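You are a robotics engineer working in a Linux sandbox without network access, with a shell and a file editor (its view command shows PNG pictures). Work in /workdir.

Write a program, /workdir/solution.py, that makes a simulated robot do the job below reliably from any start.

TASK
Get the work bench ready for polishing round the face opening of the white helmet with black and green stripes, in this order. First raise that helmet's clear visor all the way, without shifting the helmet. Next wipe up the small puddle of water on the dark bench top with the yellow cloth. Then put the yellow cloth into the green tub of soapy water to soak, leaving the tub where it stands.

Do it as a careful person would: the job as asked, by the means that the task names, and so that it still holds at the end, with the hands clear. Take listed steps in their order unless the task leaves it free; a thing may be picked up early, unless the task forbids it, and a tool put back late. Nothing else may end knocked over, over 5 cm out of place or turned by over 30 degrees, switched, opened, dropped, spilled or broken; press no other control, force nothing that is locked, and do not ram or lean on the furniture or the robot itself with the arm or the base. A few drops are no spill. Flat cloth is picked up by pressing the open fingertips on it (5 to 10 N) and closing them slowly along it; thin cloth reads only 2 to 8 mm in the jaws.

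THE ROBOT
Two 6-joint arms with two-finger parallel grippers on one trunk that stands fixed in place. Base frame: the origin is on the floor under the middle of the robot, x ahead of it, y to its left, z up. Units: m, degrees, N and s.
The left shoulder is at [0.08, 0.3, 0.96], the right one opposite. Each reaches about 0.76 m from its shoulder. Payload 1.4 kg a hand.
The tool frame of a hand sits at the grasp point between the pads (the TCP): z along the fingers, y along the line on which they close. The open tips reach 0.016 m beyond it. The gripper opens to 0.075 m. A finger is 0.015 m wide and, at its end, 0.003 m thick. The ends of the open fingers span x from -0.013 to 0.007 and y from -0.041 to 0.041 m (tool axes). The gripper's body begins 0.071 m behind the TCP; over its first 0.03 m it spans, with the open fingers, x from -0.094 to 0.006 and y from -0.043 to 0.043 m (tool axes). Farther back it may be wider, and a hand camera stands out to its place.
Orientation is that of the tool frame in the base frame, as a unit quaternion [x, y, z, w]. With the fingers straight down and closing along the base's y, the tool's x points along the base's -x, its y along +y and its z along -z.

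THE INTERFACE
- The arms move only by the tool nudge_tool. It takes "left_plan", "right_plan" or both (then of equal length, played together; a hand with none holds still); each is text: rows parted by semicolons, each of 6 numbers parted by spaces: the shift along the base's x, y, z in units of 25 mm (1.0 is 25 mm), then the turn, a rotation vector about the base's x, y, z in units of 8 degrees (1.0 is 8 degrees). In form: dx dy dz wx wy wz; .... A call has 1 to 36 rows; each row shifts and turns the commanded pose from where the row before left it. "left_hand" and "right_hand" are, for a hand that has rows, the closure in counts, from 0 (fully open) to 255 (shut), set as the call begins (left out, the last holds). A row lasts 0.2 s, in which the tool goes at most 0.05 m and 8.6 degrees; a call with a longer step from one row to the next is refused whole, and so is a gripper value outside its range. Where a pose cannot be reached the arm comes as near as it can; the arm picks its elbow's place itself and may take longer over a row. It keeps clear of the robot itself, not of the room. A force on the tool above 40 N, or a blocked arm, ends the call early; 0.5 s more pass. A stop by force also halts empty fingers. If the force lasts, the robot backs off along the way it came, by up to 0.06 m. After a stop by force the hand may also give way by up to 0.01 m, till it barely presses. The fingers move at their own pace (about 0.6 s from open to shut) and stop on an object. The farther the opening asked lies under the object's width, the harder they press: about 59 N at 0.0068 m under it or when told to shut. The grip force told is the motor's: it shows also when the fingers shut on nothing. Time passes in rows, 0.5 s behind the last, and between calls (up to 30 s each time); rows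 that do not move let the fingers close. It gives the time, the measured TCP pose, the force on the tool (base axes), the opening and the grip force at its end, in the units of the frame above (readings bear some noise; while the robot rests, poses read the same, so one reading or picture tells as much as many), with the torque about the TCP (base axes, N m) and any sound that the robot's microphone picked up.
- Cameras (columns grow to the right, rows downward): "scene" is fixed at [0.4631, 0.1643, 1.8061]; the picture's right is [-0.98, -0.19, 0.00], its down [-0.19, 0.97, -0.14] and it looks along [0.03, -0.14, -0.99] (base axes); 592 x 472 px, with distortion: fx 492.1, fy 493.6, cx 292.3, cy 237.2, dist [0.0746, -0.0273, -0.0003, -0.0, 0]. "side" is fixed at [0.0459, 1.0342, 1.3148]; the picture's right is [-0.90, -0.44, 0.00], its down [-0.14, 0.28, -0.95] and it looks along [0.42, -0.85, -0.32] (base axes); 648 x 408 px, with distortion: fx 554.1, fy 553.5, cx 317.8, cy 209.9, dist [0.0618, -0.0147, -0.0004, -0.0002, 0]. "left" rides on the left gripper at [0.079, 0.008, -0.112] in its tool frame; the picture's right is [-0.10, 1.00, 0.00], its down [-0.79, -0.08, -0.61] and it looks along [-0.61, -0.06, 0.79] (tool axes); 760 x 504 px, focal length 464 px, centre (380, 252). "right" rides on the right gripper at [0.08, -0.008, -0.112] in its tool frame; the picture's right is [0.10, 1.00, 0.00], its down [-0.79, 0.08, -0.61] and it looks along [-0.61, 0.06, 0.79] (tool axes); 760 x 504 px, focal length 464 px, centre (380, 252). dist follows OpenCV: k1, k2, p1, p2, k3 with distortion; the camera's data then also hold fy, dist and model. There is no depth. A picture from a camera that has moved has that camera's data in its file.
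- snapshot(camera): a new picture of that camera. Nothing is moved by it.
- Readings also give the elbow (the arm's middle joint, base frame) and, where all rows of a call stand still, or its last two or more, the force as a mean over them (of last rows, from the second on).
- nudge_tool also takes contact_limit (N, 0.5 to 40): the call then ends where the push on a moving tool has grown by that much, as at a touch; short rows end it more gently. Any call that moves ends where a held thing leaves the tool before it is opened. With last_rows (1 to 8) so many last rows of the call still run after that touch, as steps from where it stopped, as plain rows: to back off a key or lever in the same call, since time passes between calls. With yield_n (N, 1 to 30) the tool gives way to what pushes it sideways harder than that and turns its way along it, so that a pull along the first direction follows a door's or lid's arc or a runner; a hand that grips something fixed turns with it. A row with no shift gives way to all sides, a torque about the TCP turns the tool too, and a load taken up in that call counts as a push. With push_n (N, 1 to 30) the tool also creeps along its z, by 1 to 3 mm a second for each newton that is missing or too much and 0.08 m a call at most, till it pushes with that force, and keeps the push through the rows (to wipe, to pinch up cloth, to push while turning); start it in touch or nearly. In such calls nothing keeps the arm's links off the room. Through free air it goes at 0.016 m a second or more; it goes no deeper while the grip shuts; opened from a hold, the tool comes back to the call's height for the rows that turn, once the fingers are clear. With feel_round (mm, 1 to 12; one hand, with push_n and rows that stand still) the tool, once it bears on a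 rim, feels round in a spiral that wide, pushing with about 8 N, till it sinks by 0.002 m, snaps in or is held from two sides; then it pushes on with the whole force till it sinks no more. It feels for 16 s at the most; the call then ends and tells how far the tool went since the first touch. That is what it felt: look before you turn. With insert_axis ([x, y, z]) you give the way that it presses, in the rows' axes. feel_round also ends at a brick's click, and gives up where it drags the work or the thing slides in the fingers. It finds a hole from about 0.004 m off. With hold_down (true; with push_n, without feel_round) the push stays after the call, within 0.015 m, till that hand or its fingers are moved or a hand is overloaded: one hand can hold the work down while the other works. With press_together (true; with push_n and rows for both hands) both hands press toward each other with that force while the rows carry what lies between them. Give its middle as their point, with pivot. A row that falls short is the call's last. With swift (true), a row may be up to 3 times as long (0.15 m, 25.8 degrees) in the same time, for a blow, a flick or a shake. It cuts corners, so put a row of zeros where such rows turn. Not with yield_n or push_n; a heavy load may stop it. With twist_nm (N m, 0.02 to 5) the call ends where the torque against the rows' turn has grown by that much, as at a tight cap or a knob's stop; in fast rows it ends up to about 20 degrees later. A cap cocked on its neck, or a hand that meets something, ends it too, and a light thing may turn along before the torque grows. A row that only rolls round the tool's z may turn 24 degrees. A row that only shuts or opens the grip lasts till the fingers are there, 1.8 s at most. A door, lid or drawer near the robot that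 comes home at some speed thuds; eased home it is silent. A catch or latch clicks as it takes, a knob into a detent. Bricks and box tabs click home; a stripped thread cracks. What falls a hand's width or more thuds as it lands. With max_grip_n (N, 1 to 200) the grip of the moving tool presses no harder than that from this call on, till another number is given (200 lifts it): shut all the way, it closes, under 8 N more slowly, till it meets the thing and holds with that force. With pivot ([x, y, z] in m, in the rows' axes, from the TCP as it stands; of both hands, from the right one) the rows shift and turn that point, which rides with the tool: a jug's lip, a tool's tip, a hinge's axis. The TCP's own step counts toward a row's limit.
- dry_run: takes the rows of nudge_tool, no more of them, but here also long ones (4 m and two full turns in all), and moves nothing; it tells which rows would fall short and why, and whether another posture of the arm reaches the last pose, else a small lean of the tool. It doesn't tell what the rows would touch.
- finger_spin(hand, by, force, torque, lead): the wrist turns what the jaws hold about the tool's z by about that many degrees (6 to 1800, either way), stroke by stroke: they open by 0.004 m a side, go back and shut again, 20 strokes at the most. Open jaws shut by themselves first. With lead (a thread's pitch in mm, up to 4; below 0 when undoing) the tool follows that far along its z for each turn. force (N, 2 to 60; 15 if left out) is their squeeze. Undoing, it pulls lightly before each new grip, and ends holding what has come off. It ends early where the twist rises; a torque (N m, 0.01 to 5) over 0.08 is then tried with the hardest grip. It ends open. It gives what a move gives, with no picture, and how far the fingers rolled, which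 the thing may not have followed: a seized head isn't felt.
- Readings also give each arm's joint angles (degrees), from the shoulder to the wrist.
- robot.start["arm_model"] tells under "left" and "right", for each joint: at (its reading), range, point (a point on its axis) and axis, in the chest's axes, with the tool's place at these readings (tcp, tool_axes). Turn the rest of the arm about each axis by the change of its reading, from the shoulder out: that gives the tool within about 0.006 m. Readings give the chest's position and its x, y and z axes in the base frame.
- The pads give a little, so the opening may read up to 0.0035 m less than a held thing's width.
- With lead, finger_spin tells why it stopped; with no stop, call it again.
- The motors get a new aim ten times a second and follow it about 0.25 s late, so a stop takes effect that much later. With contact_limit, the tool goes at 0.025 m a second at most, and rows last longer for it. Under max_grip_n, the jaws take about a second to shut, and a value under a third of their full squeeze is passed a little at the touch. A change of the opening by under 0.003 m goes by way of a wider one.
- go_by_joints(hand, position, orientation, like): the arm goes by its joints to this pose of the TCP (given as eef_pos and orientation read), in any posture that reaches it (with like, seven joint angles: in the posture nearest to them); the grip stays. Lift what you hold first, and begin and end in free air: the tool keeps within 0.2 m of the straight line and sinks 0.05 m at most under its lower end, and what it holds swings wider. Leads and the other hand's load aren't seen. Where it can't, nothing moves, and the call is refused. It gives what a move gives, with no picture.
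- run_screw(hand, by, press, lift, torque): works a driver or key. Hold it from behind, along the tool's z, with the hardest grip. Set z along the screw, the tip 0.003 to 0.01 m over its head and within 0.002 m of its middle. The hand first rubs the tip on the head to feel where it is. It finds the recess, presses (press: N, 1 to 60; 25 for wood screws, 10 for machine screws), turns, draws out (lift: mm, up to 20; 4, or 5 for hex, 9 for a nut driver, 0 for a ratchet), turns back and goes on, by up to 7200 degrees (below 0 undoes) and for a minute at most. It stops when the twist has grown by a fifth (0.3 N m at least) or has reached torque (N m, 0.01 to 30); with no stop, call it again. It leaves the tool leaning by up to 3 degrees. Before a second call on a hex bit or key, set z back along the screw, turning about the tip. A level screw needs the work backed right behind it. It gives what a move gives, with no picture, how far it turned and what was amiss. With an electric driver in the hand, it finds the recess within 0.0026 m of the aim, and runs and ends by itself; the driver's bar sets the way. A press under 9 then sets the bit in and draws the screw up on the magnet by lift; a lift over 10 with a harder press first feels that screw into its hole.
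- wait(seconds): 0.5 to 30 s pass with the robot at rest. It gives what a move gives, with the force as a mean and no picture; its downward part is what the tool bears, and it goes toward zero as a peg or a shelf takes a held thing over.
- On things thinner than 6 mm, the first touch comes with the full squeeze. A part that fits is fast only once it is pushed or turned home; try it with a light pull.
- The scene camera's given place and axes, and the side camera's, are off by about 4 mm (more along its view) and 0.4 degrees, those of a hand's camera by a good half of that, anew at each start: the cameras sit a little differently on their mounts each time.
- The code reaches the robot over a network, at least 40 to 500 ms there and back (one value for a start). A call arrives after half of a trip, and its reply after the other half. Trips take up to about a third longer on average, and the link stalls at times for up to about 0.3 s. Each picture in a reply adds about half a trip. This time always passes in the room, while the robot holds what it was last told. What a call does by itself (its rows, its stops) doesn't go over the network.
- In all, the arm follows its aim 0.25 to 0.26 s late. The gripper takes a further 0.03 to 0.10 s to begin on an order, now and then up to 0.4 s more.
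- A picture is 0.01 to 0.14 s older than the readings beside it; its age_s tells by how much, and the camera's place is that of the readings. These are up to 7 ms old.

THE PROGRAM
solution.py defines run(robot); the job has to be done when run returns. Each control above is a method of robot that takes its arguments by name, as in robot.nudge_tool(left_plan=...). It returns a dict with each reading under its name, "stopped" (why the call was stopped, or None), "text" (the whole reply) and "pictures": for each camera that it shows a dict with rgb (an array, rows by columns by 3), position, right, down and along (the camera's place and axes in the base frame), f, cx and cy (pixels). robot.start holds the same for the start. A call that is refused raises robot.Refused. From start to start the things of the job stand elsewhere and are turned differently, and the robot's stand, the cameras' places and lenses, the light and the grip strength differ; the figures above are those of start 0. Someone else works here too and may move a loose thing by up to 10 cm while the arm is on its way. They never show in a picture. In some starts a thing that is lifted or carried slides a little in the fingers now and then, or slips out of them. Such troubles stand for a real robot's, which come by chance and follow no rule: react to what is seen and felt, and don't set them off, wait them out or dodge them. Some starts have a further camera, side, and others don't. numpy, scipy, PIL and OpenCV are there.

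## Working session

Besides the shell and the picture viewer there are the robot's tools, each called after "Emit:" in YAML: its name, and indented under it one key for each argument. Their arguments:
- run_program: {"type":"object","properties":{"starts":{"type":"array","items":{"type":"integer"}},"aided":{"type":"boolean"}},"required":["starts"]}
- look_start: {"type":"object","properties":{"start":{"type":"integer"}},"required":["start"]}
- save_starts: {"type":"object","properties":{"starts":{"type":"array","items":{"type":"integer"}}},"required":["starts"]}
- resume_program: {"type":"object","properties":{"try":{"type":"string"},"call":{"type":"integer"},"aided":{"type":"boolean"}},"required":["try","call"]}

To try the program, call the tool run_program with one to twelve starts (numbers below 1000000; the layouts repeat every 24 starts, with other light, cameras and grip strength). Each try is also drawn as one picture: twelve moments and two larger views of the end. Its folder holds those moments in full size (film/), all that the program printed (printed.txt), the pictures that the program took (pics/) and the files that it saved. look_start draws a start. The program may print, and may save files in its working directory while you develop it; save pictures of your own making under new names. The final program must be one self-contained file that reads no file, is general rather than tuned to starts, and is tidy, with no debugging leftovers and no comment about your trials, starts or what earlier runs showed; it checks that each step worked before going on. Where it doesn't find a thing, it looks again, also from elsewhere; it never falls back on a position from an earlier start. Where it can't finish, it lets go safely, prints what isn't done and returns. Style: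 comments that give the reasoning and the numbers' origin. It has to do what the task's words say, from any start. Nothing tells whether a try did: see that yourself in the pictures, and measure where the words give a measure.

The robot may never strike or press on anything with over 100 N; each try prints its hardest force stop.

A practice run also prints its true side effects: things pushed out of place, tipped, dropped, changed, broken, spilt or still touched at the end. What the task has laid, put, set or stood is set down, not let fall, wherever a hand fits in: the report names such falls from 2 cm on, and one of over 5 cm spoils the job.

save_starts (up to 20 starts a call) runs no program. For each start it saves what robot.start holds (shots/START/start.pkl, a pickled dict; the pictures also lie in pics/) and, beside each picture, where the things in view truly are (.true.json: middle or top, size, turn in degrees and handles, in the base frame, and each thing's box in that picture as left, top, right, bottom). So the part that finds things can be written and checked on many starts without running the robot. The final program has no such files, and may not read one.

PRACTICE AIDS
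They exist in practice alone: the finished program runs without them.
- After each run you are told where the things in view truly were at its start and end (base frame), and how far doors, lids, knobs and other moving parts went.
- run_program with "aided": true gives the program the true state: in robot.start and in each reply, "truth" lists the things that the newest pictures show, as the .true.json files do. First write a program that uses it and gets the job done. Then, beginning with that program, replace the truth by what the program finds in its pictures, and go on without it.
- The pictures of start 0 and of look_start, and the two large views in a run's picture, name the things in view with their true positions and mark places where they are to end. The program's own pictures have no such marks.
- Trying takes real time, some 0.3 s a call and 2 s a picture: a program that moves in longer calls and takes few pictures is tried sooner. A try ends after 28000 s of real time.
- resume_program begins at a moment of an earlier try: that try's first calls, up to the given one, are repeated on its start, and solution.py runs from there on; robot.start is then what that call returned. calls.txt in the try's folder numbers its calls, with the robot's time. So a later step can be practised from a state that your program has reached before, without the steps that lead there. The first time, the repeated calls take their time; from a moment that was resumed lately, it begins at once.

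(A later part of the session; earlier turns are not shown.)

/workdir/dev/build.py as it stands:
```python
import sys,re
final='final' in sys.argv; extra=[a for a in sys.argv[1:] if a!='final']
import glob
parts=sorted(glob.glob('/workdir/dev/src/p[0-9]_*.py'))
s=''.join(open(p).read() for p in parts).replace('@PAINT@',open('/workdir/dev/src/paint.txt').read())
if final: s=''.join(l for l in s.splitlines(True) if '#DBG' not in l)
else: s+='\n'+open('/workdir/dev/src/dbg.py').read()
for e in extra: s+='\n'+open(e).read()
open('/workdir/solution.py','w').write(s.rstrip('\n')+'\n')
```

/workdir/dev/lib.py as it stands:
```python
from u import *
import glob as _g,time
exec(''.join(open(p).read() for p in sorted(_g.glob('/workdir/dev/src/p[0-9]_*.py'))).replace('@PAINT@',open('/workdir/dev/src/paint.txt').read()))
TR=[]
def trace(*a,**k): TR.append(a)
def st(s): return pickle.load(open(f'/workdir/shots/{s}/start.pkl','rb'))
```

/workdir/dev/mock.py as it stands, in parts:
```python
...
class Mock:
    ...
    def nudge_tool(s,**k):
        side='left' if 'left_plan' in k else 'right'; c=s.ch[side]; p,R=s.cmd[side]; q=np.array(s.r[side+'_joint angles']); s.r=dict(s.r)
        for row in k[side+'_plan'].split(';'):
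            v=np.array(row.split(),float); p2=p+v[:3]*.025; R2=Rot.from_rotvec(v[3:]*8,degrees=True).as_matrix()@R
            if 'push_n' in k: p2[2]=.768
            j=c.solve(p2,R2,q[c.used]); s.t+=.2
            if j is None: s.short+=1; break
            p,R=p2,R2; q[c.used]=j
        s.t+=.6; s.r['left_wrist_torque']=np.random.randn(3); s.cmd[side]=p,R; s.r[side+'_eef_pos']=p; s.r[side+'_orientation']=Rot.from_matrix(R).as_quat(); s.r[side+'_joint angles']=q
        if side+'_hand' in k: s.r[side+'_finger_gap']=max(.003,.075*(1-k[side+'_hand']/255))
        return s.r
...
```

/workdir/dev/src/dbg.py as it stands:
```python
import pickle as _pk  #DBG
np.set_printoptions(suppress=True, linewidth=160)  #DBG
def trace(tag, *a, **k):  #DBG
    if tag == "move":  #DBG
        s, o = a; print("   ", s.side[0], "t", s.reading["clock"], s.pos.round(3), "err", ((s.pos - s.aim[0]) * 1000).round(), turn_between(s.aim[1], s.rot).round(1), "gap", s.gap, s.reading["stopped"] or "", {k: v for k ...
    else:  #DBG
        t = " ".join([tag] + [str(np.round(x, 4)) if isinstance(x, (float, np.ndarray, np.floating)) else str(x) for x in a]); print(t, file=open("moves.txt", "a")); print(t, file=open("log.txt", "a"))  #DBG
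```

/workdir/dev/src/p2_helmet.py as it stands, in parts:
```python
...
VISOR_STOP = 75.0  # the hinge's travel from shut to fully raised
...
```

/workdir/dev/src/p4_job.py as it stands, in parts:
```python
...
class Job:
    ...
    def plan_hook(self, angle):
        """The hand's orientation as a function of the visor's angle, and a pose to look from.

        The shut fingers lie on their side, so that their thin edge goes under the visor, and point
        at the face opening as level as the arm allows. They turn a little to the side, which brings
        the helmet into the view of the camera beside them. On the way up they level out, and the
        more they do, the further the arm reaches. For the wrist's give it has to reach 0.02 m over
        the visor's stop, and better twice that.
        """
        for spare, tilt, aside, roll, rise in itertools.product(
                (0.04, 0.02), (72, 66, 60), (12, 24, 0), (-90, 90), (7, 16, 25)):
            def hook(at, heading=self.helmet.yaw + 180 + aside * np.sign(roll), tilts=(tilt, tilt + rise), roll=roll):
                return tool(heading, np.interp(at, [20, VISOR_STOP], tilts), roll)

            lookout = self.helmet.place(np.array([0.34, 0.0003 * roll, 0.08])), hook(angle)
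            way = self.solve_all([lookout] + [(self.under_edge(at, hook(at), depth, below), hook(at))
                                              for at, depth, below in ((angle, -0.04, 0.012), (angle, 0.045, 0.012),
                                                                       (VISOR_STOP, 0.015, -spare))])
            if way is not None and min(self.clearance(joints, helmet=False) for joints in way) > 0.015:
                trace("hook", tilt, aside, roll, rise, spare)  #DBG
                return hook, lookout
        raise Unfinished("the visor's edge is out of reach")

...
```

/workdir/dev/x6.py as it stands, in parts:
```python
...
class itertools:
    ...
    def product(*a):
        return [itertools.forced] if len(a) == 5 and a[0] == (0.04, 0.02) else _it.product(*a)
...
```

Emit:
run_program:
  starts: [44,21,0,2,1,6]
  aided: true

```text
start 44: the program ran to its end; ended at 61 s after 42 calls; force stops 0; side effects: none; picture: runs/025_start44/film.png
truly, at the start (base frame, m): white helmet visor middle [0.794, 0.065, 0.887], turned to 19.8 degrees (shut 0.0, open 75.0); yellow polishing cloth middle [0.513, 0.193, 0.753]; green tub middle [0.338, -0.115, 0.814], turned 0.0 degrees; grey helmet visor middle [0.638, 0.443, 0.86], turned to -0.0 degrees (shut 0.0, open 75.0); grey buffing cloth middle [0.717, -0.254, 0.759]; grey helmet middle [0.638, 0.529, 0.879], turned 0.0 degrees; chin strap ring middle [0.701, 0.395, 0.755], turned -90.0 degrees; paper cup middle [0.747, 0.249, 0.781], turned -68.0 degrees; tissue scrap middle [0.774, 0.292, 0.754]; orange applicator sponge middle [0.662, 0.008, 0.762]; yellow glue pack middle [0.831, -0.242, 0.881], turned -88.0 degrees
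truly, at the end (base frame, m): white helmet visor middle [0.846, 0.062, 0.969], turned to 73.0 degrees (shut 0.0, open 75.0); yellow polishing cloth middle [0.513, 0.193, 0.753]; green tub middle [0.338, -0.115, 0.814], turned 0.0 degrees; grey helmet visor middle [0.638, 0.443, 0.86], turned to -0.0 degrees (shut 0.0, open 75.0); grey helmet middle [0.638, 0.529, 0.879], turned 0.0 degrees
truly, parts that move: white helmet visor turns from 0 (shut) to 75 (open) degrees: 19.8 at the start, 19.8 to 73 on the way, 73 at the end; grey helmet visor turns from 0 (shut) to 75 (open) degrees: -0 at the start, -0 to -0 on the way, -0 at the end; white helmet left vent slider slides from 0 (shut) to 9 (open) mm: -0 at the start, -0 to -0 on the way, -0 at the end; spray button slides from 0 (shut) to 5 (open) mm: -0 at the start, -0 to -0 on the way, -0 at the end
(0.02, 72, 12, -90, 25)

start 21: the program ran to its end; ended at 47 s after 46 calls; force stops 0; side effects: none; picture: runs/025_start21/film.png
truly, at the start (base frame, m): white helmet visor middle [0.794, 0.065, 0.887], turned to 19.8 degrees (shut 0.0, open 75.0); yellow polishing cloth middle [0.513, 0.193, 0.753]; green tub middle [0.423, -0.129, 0.814], turned 106.0 degrees; grey helmet visor middle [0.638, 0.443, 0.86], turned to -0.0 degrees (shut 0.0, open 75.0); grey helmet middle [0.638, 0.529, 0.879], turned 0.0 degrees; chin strap ring middle [0.701, 0.395, 0.755], turned -90.0 degrees; grey buffing cloth middle [0.717, -0.254, 0.759]; paper cup middle [0.747, 0.249, 0.781], turned -68.0 degrees; orange applicator sponge middle [0.662, 0.008, 0.762]; yellow glue pack middle [0.831, -0.242, 0.881], turned -88.0 degrees
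truly, at the end (base frame, m): white helmet visor middle [0.85, 0.062, 0.971], turned to 74.8 degrees (shut 0.0, open 75.0); yellow polishing cloth middle [0.513, 0.193, 0.753]; green tub middle [0.423, -0.129, 0.814], turned 106.0 degrees; grey helmet visor middle [0.638, 0.443, 0.86], turned to -0.0 degrees (shut 0.0, open 75.0); grey helmet middle [0.638, 0.529, 0.879], turned 0.0 degrees
truly, parts that move: white helmet visor turns from 0 (shut) to 75 (open) degrees: 19.8 at the start, 19.8 to 74.8 on the way, 74.8 at the end; grey helmet visor turns from 0 (shut) to 75 (open) degrees: -0 at the start, -0 to -0 on the way, -0 at the end; white helmet right vent slider slides from 0 (shut) to 9 (open) mm: -0 at the start, -0 to -0 on the way, -0 at the end; white helmet left vent slider slides from 0 (shut) to 9 (open) mm: -0 at the start, -0 to -0 on the way, -0 at the end; spray button slides from 0 (shut) to 5 (open) mm: -0 at the start, -0 to -0 on the way, -0 at the end
(0.02, 72, 12, -90, 16)

start 0: the program ran to its end; ended at 61 s after 46 calls; force stops 0; side effects: none; picture: runs/025_start0/film.png
truly, at the start (base frame, m): white helmet visor middle [0.794, 0.165, 0.887], turned to 19.8 degrees (shut 0.0, open 75.0); yellow polishing cloth middle [0.513, 0.293, 0.753]; green tub middle [0.475, -0.095, 0.814], turned -67.0 degrees; grey helmet visor middle [0.638, 0.543, 0.86], turned to -0.0 degrees (shut 0.0, open 75.0); orange applicator sponge middle [0.662, 0.108, 0.762]; paper cup middle [0.747, 0.349, 0.781], turned -68.0 degrees; grey buffing cloth middle [0.717, -0.154, 0.759]; chin strap ring middle [0.701, 0.495, 0.755], turned -90.0 degrees; tissue scrap middle [0.774, 0.392, 0.754]; black and yellow helmet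 middle [0.478, -0.409, 0.483], turned 180.0 degrees; matt black helmet middle [0.67, -0.627, 0.764], turned 0.0 degrees; grey helmet middle [0.638, 0.629, 0.879], turned 0.0 degrees; black and yellow helmet visor middle [0.478, -0.315, 0.453], turned to -0.0 degrees (shut 0.0, open 75.0)
truly, at the end (base frame, m): white helmet visor middle [0.849, 0.162, 0.971], turned to 75.0 degrees (shut 0.0, open 75.0); yellow polishing cloth middle [0.513, 0.293, 0.753]; green tub middle [0.475, -0.095, 0.814], turned -67.0 degrees; grey helmet visor middle [0.638, 0.543, 0.86], turned to -0.0 degrees (shut 0.0, open 75.0); grey helmet middle [0.638, 0.629, 0.879], turned 0.0 degrees; grey helmet right vent slider middle [0.584, 0.731, 0.957], slid to -0.0 (shut 0.0, open 0.009)
truly, parts that move: white helmet visor turns from 0 (shut) to 75 (open) degrees: 19.8 at the start, 19.8 to 75 on the way, 75 at the end; grey helmet visor turns from 0 (shut) to 75 (open) degrees: -0 at the start, -0 to -0 on the way, -0 at the end; black and yellow helmet visor turns from 0 (shut) to 75 (open) degrees: -0 at the start, -0 to -0 on the way, -0 at the end; white helmet left vent slider slides from 0 (shut) to 9 (open) mm: -0 at the start, -0 to -0 on the way, -0 at the end; spray button slides from 0 (shut) to 5 (open) mm: -0 at the start, -0 to -0 on the way, -0 at the end; white helmet right vent slider slides from 0 (shut) to 9 (open) mm: -0 at the start, -0 to -0 on the way, -0 at the end; grey helmet right vent slider slides from 0 (shut) to 9 (open) mm: -0 at the start, -0 to -0 on the way, -0 at the end
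(0.02, 72, 12, 90, 16)

start 2: the program ran to its end; ended at 63 s after 46 calls; force stops 0; side effects: none; picture: runs/025_start2/film.png
truly, at the start (base frame, m): white helmet visor middle [0.794, 0.115, 0.887], turned to 19.8 degrees (shut 0.0, open 75.0); yellow polishing cloth middle [0.513, 0.243, 0.753]; green tub middle [0.391, -0.137, 0.814], turned 153.0 degrees; grey helmet visor middle [0.638, 0.493, 0.86], turned to -0.0 degrees (shut 0.0, open 75.0); grey buffing cloth middle [0.717, -0.204, 0.759]; chin strap ring middle [0.701, 0.445, 0.755], turned -90.0 degrees; paper cup middle [0.747, 0.299, 0.781], turned -68.0 degrees; orange applicator sponge middle [0.662, 0.058, 0.762]; grey helmet middle [0.638, 0.579, 0.879], turned 0.0 degrees; black and yellow helmet middle [0.478, -0.459, 0.483], turned 180.0 degrees; yellow glue pack middle [0.831, -0.192, 0.881], turned -88.0 degrees; black and yellow helmet visor middle [0.478, -0.365, 0.453], turned to -0.0 degrees (shut 0.0, open 75.0)
truly, at the end (base frame, m): white helmet visor middle [0.848, 0.112, 0.97], turned to 74.1 degrees (shut 0.0, open 75.0); yellow polishing cloth middle [0.513, 0.243, 0.753]; green tub middle [0.391, -0.137, 0.814], turned 153.0 degrees; grey helmet visor middle [0.638, 0.493, 0.86], turned to -0.0 degrees (shut 0.0, open 75.0); grey helmet middle [0.638, 0.579, 0.879], turned 0.0 degrees
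truly, parts that move: white helmet visor turns from 0 (shut) to 75 (open) degrees: 19.8 at the start, 19.8 to 74.1 on the way, 74.1 at the end; grey helmet visor turns from 0 (shut) to 75 (open) degrees: -0 at the start, -0 to -0 on the way, -0 at the end; black and yellow helmet visor turns from 0 (shut) to 75 (open) degrees: -0 at the start, -0 to -0 on the way, -0 at the end; white helmet left vent slider slides from 0 (shut) to 9 (open) mm: -0 at the start, -0 to -0 on the way, -0 at the end; spray button slides from 0 (shut) to 5 (open) mm: -0 at the start, -0 to -0 on the way, -0 at the end
(0.02, 72, 0, -90, 25)

start 1: the program ran to its end; ended at 48 s after 40 calls; force stops 0; side effects: none; picture: runs/025_start1/film.png
truly, at the start (base frame, m): white helmet visor middle [0.48, 0.642, 0.887], turned to 19.8 degrees (shut 0.0, open 75.0); yellow polishing cloth middle [0.191, 0.535, 0.753]; green tub middle [0.305, 0.107, 0.814], turned 94.0 degrees; paper cup middle [0.317, 0.74, 0.781], turned -23.0 degrees; grey helmet visor middle [0.103, 0.8, 0.86], turned to -0.0 degrees (shut 0.0, open 75.0); chin strap ring middle [0.181, 0.811, 0.755], turned -45.0 degrees; tissue scrap middle [0.305, 0.789, 0.754]; orange applicator sponge middle [0.427, 0.509, 0.762]; grey helmet middle [0.042, 0.86, 0.879], turned 45.0 degrees; grey work mat middle [0.508, 0.731, 0.751]; red helmet chin strap middle [0.211, 0.962, 0.761]; white helmet right chin strap middle [0.542, 0.753, 0.768]; white helmet middle [0.56, 0.716, 0.881], turned -47.0 degrees; white helmet right vent slider middle [0.554, 0.792, 0.996], slid to -0.0 (shut 0.0, open 0.009); red helmet visor middle [0.268, 1.044, 0.935], turned to 39.6 degrees (shut 0.0, open 75.0)
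truly, at the end (base frame, m): white helmet visor middle [0.521, 0.68, 0.971], turned to 75.0 degrees (shut 0.0, open 75.0); yellow polishing cloth middle [0.191, 0.535, 0.753]; green tub middle [0.305, 0.107, 0.814], turned 94.0 degrees; orange applicator sponge middle [0.427, 0.509, 0.762]; paper cup middle [0.317, 0.74, 0.781], turned -23.0 degrees; grey buffing cloth middle [0.651, 0.363, 0.759]; yellow glue pack middle [0.724, 0.451, 0.881], turned -43.0 degrees; white helmet middle [0.56, 0.716, 0.881], turned -48.0 degrees; white helmet left vent slider middle [0.636, 0.703, 0.996], slid to -0.0 (shut 0.0, open 0.009); cork sanding block middle [0.685, 0.501, 0.772], turned -42.0 degrees; cotton swab middle [0.697, 0.496, 0.789], turned -47.0 degrees
truly, parts that move: white helmet visor turns from 0 (shut) to 75 (open) degrees: 19.8 at the start, 19.8 to 75 on the way, 75 at the end; grey helmet visor turns from 0 (shut) to 75 (open) degrees: -0 at the start, -0 to -0 on the way, -0 at the end; white helmet right vent slider slides from 0 (shut) to 9 (open) mm: -0 at the start, -0 to -0 on the way, 0 at the end; red helmet visor turns from 0 (shut) to 75 (open) degrees: 39.6 at the start, 39.6 to 39.6 on the way, 39.6 at the end; white helmet left vent slider slides from 0 (shut) to 9 (open) mm: -0 at the start, -0 to -0 on the way, -0 at the end; spray button slides from 0 (shut) to 5 (open) mm: -0 at the start, -0 to -0 on the way, -0 at the end
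(0.02, 60, 24, -90, 7)

start 6: the program crashed; ended at 8 s after 5 calls; force stops 0; side effects: helmet white visor was not taken as far as it goes; picture: runs/025_start6/film.png
truly, at the start (base frame, m): white helmet visor middle [0.48, 0.642, 0.887], turned to 19.8 degrees (shut 0.0, open 75.0); yellow polishing cloth middle [0.191, 0.535, 0.753]; green tub middle [0.388, 0.083, 0.814], turned -154.0 degrees; grey helmet visor middle [0.103, 0.8, 0.86], turned to -0.0 degrees (shut 0.0, open 75.0); paper cup middle [0.317, 0.74, 0.781], turned -23.0 degrees; chin strap ring middle [0.181, 0.811, 0.755], turned -45.0 degrees; tissue scrap middle [0.305, 0.789, 0.754]; grey helmet middle [0.042, 0.86, 0.879], turned 45.0 degrees; orange applicator sponge middle [0.427, 0.509, 0.762]; red helmet chin strap middle [0.211, 0.962, 0.761]; grey work mat middle [0.508, 0.731, 0.751]; white helmet middle [0.56, 0.716, 0.881], turned -47.0 degrees; red helmet visor middle [0.268, 1.044, 0.935], turned to 39.6 degrees (shut 0.0, open 75.0); white helmet right vent slider middle [0.554, 0.792, 0.996], slid to -0.0 (shut 0.0, open 0.009)
truly, at the end (base frame, m): white helmet visor middle [0.48, 0.642, 0.887], turned to 19.8 degrees (shut 0.0, open 75.0); yellow polishing cloth middle [0.191, 0.535, 0.753]; green tub middle [0.388, 0.083, 0.814], turned -154.0 degrees; grey helmet visor middle [0.103, 0.8, 0.86], turned to -0.0 degrees (shut 0.0, open 75.0); paper cup middle [0.317, 0.74, 0.781], turned -23.0 degrees; chin strap ring middle [0.181, 0.811, 0.755], turned -45.0 degrees; grey helmet middle [0.042, 0.86, 0.879], turned 45.0 degrees; tissue scrap middle [0.305, 0.789, 0.754]; orange applicator sponge middle [0.427, 0.509, 0.762]; red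 helmet chin strap middle [0.211, 0.962, 0.761]; white helmet right vent slider middle [0.554, 0.792, 0.996], slid to -0.0 (shut 0.0, open 0.009); grey work mat middle [0.508, 0.731, 0.751]; red helmet visor middle [0.268, 1.044, 0.935], turned to 39.6 degrees (shut 0.0, open 75.0); white helmet middle [0.56, 0.716, 0.881], turned -47.0 degrees
truly, parts that move: white helmet visor turns from 0 (shut) to 75 (open) degrees: 19.8 at the start, 19.8 to 19.8 on the way, 19.8 at the end; grey helmet visor turns from 0 (shut) to 75 (open) degrees: -0 at the start, -0 to -0 on the way, -0 at the end; red helmet visor turns from 0 (shut) to 75 (open) degrees: 39.6 at the start, 39.6 to 39.6 on the way, 39.6 at the end; white helmet right vent slider slides from 0 (shut) to 9 (open) mm: -0 at the start, -0 to -0 on the way, -0 at the end
(0.02, 72, 0, 90, 7)
Traceback (most recent call last):
  File "solution.py", line 1257, in run
    job.raise_visor(); job.park()
    ~~~~~~~~~~~~~~~^^
  File "solution.py", line 949, in raise_visor
    self.lift_visor(self.hook_visor())
                    ~~~~~~~~~~~~~~~^^
  File "solution.py", line 883, in hook_visor
    hook, lookout = self.plan_hook(self.visor or 20)
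                    ~~~~~~~~~~~~~~^^^^^^^^^^^^^^^^^^
  File "solution.py", line 865, in plan_hook
    raise Unfinished("the visor's edge is out of reach")
<run_path>.Unfinished: the visor's edge is out of reach
```

```bash
cd /workdir/dev; cat vs.py; python vs.py 025; grep -v "water" /workdir/runs/025_start44/log.txt | tail -32 | cut -c1-200
```

```text
import sys,re,glob
for d in sorted(sum((glob.glob('/workdir/runs/%s_*'%a) for a in sys.argv[1:]),[]),key=lambda d:(d[:18],int(d.split('start')[1]))):
    try: L=open(d+'/log.txt').read().split('\n')
    except: continue
    t=None; out=[]
    for l in L:
        if l.startswith('picture left'):
            m=re.search(r"white', ([\d.]+)",l); t=m and m.group(1)
        elif l.startswith('lift '):
            lag=re.search(r'lag \[(.*)\]',l).group(1).split()
            out.append('%s/%s(%d)'%(l.split()[1],t,float(lag[2])*1000))
        elif l.startswith('visor after'): out.append('| %s/%s'%(l.split()[2],t))
    print(d.split('/')[-1],' '.join(out[-6:]))
025_start0 68.9/68.4(8) 71.9/71.2(8) 73.5/72.8(8) 74.8/74.0(7) 76.0/75.0(6) | 76.5/75.0
025_start1 64.4/64.3(17) 70.7/70.5(11) 72.3/72.1(11) 74.8/74.4(6) 75.4/75.0(7) | 75.5/75.0
025_start2 55.2/55.0(41) 67.4/66.8(24) 71.1/70.4(24) 73.9/72.8(22) 75.6/74.1(21) | 76.4/74.1
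025_start6 
025_start21 56.4/56.4(35) 70.0/69.8(10) 73.1/72.5(8) 74.7/73.7(8) 76.0/74.8(7) | 76.6/74.8
025_start44 56.7/56.3(37) 70.2/68.8(16) 73.4/71.2(14) 74.1/71.7(16) 75.8/72.9(15) | 77.2/73.0
  helmet [  0.9223   0.0773   0.8642 183.6755  -6.8488   5.3724   0.3319] 0.915 234
  visor 41.5 0.5137 0.1043 0.259
lift 41.5 depth 0.0292 under 0.0196 lag [ 0.0064 -0.0018  0.0387] 0
picture left [0.7386 0.0714 0.9079] [('white', 48.3), ('yello', [0.513, 0.193, 0.753]), ('green', [0.338, -0.115, 0.814])]
  helmet [  0.9239   0.0768   0.8644 183.7539  -6.5786   5.471    0.4388] 0.9056 235
  visor 48.3 0.4986 0.0959 0.1428
lift 48.3 depth 0.0279 under 0.0226 lag [ 0.0055 -0.0007  0.0414] 0
picture left [0.7493 0.0707 0.9352] [('white', 56.3), ('yello', [0.513, 0.193, 0.753]), ('green', [0.338, -0.115, 0.814])]
  helmet [  0.9247   0.0762   0.8639 183.7074  -7.2056   5.513    0.2264] 0.9283 255
  visor 56.7 0.484 0.0999 0.2437
lift 56.7 depth 0.0248 under 0.0234 lag [0.0044 0.0006 0.0374] 0
picture left [0.7639 0.0699 0.9781] [('white', 68.8), ('yello', [0.513, 0.193, 0.753]), ('green', [0.338, -0.115, 0.814])]
  helmet [  0.9261   0.0747   0.8629 183.6318  -7.5029   5.5052  -0.2454] 0.9303 301
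  visor 70.2 0.5337 0.0785 0.1706
lift 70.2 depth 0.0087 under 0.0204 lag [0.0028 0.0023 0.0161] 0
picture left [0.7707 0.0691 0.9853] [('white', 71.2), ('yello', [0.513, 0.193, 0.753]), ('green', [0.338, -0.115, 0.814])]
  helmet [  0.9271   0.0735   0.8626 183.4742  -7.8699   5.5326  -0.8742] 0.9185 276
  visor 73.4 0.5139 0.0547 0.1451
lift 73.4 depth 0.0046 under 0.0204 lag [0.0013 0.0034 0.0147] 0
picture left [0.7724 0.0689 0.9863] [('white', 71.7), ('yello', [0.513, 0.193, 0.753]), ('green', [0.338, -0.115, 0.814])]
  helmet [  0.9269   0.0731   0.8627 183.3324  -8.0381   5.615   -1.3462] 0.9064 257
  visor 74.1 0.4911 0.1127 0.0761
lift 74.1 depth 0.0043 under 0.021 lag [0.0021 0.0038 0.0163] 0
picture left [0.7753 0.0689 0.9893] [('white', 72.9), ('yello', [0.513, 0.193, 0.753]), ('green', [0.338, -0.115, 0.814])]
  helmet [  0.928    0.0733   0.8627 183.2667  -8.1709   5.6111  -1.5348] 0.8954 251
  visor 75.8 0.4897 0.1323 0.051
lift 75.8 depth 0.0014 under 0.0218 lag [0.0018 0.0039 0.0158] 0
picture left [0.7082 0.0808 0.9576] [('white', 73.0), ('yello', [0.513, 0.193, 0.753]), ('green', [0.338, -0.115, 0.814])]
  helmet [  0.9255   0.0741   0.8628 183.1434  -8.3179   5.7228  -1.6866] 0.9194 265
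  visor 77.2 0.4713 0.0703 0.0936
visor after 77.2
travel [0.3048 0.4143 1.    ] 0
```

```bash
cd /workdir/dev; python - <<'EOF'
p='/workdir/dev/src/p4_job.py'
s=open(p).read()
s=s.replace('''On the way up they level out, and the
        more they do, the further the arm reaches. For the wrist's give it has to reach 0.02 m over
        the visor's stop, and better twice that.
''','''On the way up they level out: the more
        they do, the further the arm reaches, but the more edgewise the camera sees the visor's arc.
        For the wrist's give, the arm has to reach 0.03 m beyond the visor's stop.
''')
s=s.replace('''        for spare, tilt, aside, roll, rise in itertools.product(
                (0.04, 0.02), (72, 66, 60), (12, 24, 0), (-90, 90), (7, 16, 25)):
''','''        for tilt, aside, roll, rise in itertools.product((72, 66, 60), (12, 24, 0), (-90, 90), (7, 12, 18, 25)):
''').replace("(VISOR_STOP, 0.015, -spare)","(VISOR_STOP, 0.015, -0.03)").replace("roll, rise, spare)  #DBG","roll, rise)  #DBG")
open(p,'w').write(s)
EOF
sed -n '/def plan_hook/,/def hook_depth/p' src/p4_job.py; (python mock.py 0,1,2 0,1,2,3,5,6,7,8,9,10,11,12,13,14,15,17,18,19,20,21 > mock.txt 2>&1; grep -c . mock.txt; grep -E '!!!|SHORT|Error' mock.txt)
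```

```text
    def plan_hook(self, angle):
        """The hand's orientation as a function of the visor's angle, and a pose to look from.

        The shut fingers lie on their side, so that their thin edge goes under the visor, and point
        at the face opening as level as the arm allows. They turn a little to the side, which brings
        the helmet into the view of the camera beside them. On the way up they level out: the more
        they do, the further the arm reaches, but the more edgewise the camera sees the visor's arc.
        For the wrist's give, the arm has to reach 0.03 m beyond the visor's stop.
        """
        for tilt, aside, roll, rise in itertools.product((72, 66, 60), (12, 24, 0), (-90, 90), (7, 12, 18, 25)):
            def hook(at, heading=self.helmet.yaw + 180 + aside * np.sign(roll), tilts=(tilt, tilt + rise), roll=roll):
                return tool(heading, np.interp(at, [20, VISOR_STOP], tilts), roll)

            lookout = self.helmet.place(np.array([0.34, 0.0003 * roll, 0.08])), hook(angle)
            way = self.solve_all([lookout] + [(self.under_edge(at, hook(at), depth, below), hook(at))
                                              for at, depth, below in ((angle, -0.04, 0.012), (angle, 0.045, 0.012),
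                                                                       (VISOR_STOP, 0.015, -0.03))])
            if way is not None and min(self.clearance(joints, helmet=False) for joints in way) > 0.015:
                trace("hook", tilt, aside, roll, rise)  #DBG
                return hook, lookout
        raise Unfinished("the visor's edge is out of reach")

    def look_at_helmet(self, low=-2, high=VISOR_STOP + 3, afresh=False):
        """Renew the helmet's pose from the hand's picture; returns the visor's angle or None."""
        picture = self.picture()
        # From one picture to the next the hand's errors change by a few mm and about a degree.
        helmet = None if afresh else fit_helmet(picture, self.helmet, [0.005] * 3 + [0.7, 1.2, 1.2, 1.2])
        if helmet is None or not is_match(helmet):
            helmet = find_helmet(picture, self.helmet)
        if helmet is None:
            return None
        self.helmet = helmet
        trace("  helmet", helmet.state, helmet.match, helmet.seen)  #DBG
        return measure_visor(picture, helmet, low, min(high, VISOR_STOP + 3))

    def hook_visor(self):
        """Bring the fingertips under the visor's edge. Returns the hand's orientation function."""
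        for _ in range(4):
            hook, lookout = self.plan_hook(self.visor or 20)
            self.travel(*lookout, grip=SHUT)
            self.visor = self.look_at_helmet(afresh=True)
            # Come up to the edge till it is found where it was expected: the helmet may be moved.
            for _ in range(3):
                if self.visor is None:
                    break
                hook, lookout = self.plan_hook(self.visor)
                rot, edge = hook(self.visor), self.helmet.place(visor_edge(self.visor))
                if length(turn_between(self.arm.rot, rot)) > 45:  # roll over well away from the visor
                    self.travel(*lookout)
                self.arm.move([(self.under_edge(self.visor, rot, -0.04, 0.022), rot)])
                self.visor = self.look_at_helmet()
                if self.visor is not None and length(self.helmet.place(visor_edge(self.visor)) - edge) < 0.012:
                    depth = self.hook_depth(self.visor) + 0.01  # taking up the load draws it out again
                    self.arm.shift(self.under_edge(self.visor, rot, depth, 0.01) - self.arm.pos, step=0.015)
                    return hook
            self.arm.move([lookout])
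            self.helmet = self.search(find_helmet, "the white helmet")
        raise Unfinished("the visor's edge is not to be seen")

    @staticmethod
    def hook_depth(angle):
60
20 120 look 0.5s [40] pick 0.7s [40, 40] wipe 2.1s [36, 36, 40] SHORT8 soak 3.1s [15, 40] end 0.4s [40] t103
21 221 look 0.5s [40] pick 1.9s [40, 40] SHORT1 wipe 2.0s [32, 32, 40] soak 2.1s [19, 40] end 0.3s [40] t130
```

```bash
cd /workdir/dev; sed -e 's/if j is None: s.short+=1; break/if j is None: s.short+=1; print("short at",p2.round(3),q[c.used].round(),{a:b for a,b in k.items() if "plan" not in a}); break/' mock.py > mock2.py; python mock2.py 1 20; python mock2.py 2 21
```

```text
short at [0.483 0.041 0.768] [26. 71. 43. 68. 78. 36.] {'push_n': 3}
short at [0.486 0.049 0.768] [25. 71. 43. 68. 78. 35.] {'push_n': 3}
short at [ 0.458 -0.013  0.768] [29. 76. 33. 72. 78. 40.] {'push_n': 3}
short at [ 0.469 -0.003  0.768] [29. 76. 33. 72. 78. 40.] {'push_n': 3}
short at [0.483 0.041 0.768] [26. 71. 43. 68. 78. 36.] {'push_n': 3}
short at [0.486 0.049 0.768] [25. 71. 43. 68. 78. 35.] {'push_n': 3}
short at [ 0.458 -0.013  0.768] [29. 76. 33. 72. 78. 40.] {'push_n': 3}
short at [ 0.469 -0.003  0.768] [29. 76. 33. 72. 78. 40.] {'push_n': 3}
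20 120 look 0.5s [40] pick 0.7s [40, 40] wipe 2.1s [36, 36, 40] SHORT8 soak 2.5s [15, 40] end 0.3s [40] t98
short at [0.58  0.148 0.768] [ 16.  78.  26.  76. 102. 104.] {'push_n': 7}
short at [0.58  0.148 0.768] [ 16.  78.  26.  76. 102. 104.] {'push_n': 7}
21 221 look 0.5s [40] pick 2.0s [40, 40] SHORT2 wipe 2.0s [32, 32, 40] soak 2.2s [19, 40] end 0.3s [40] t131
```

```bash
cd /workdir/dev; python build.py final; cd ..; wc solution.py; python -m pyflakes solution.py 2>&1 | head; awk 'length>120{print FILENAME": "FNR": "length}' solution.py; grep -n "trace\|DBG\|least_squares\|chosen\|truth\|open(" solution.py; python - <<'EOF'
import ast,re
src=open('/workdir/solution.py').read(); t=ast.parse(src)
names=[n.name for n in ast.walk(t) if isinstance(n,(ast.FunctionDef,ast.ClassDef))]+[n.id for n in ast.walk(t) if isinstance(n,ast.Name) and isinstance(n.ctx,ast.Store)]
for n in sorted(set(names)):
    if len(re.findall(r'\b'+re.escape(n)+r'\b',src))<2: print('unused',n)
for f in ast.walk(t):
    if isinstance(f,ast.FunctionDef):
        st={n.id for n in ast.walk(f) if isinstance(n,ast.Name) and isinstance(n.ctx,ast.Store)}|{a.arg for a in f.args.args}
        ld={n.id for n in ast.walk(f) if isinstance(n,ast.Name) and isinstance(n.ctx,ast.Load)}
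        if st-ld-{'_','self'}: print(f.name,st-ld-{'_','self'})
EOF
```

```text
 1207  7820 63672 solution.py
python3.13: No module named pyflakes
12:from scipy.optimize import least_squares
unused run
```

```bash
cd /workdir/dev; sed -i '/^from scipy.optimize import least_squares$/d' src/p1_core.py; python build.py final; cd ..; python -c "import runpy; print(len(runpy.run_path('solution.py')))"; md5sum solution.py
```

```text
69
9bffe2330e326e2f32663872fe35798d  solution.py
```

Emit:
run_program:
  starts: [4,16,22,23]

```text
start 4: the simulator could not run this start; take another

start 16: the simulator could not run this start; take another

start 22: the simulator could not run this start; take another

start 23: the simulator could not run this start; take another
```

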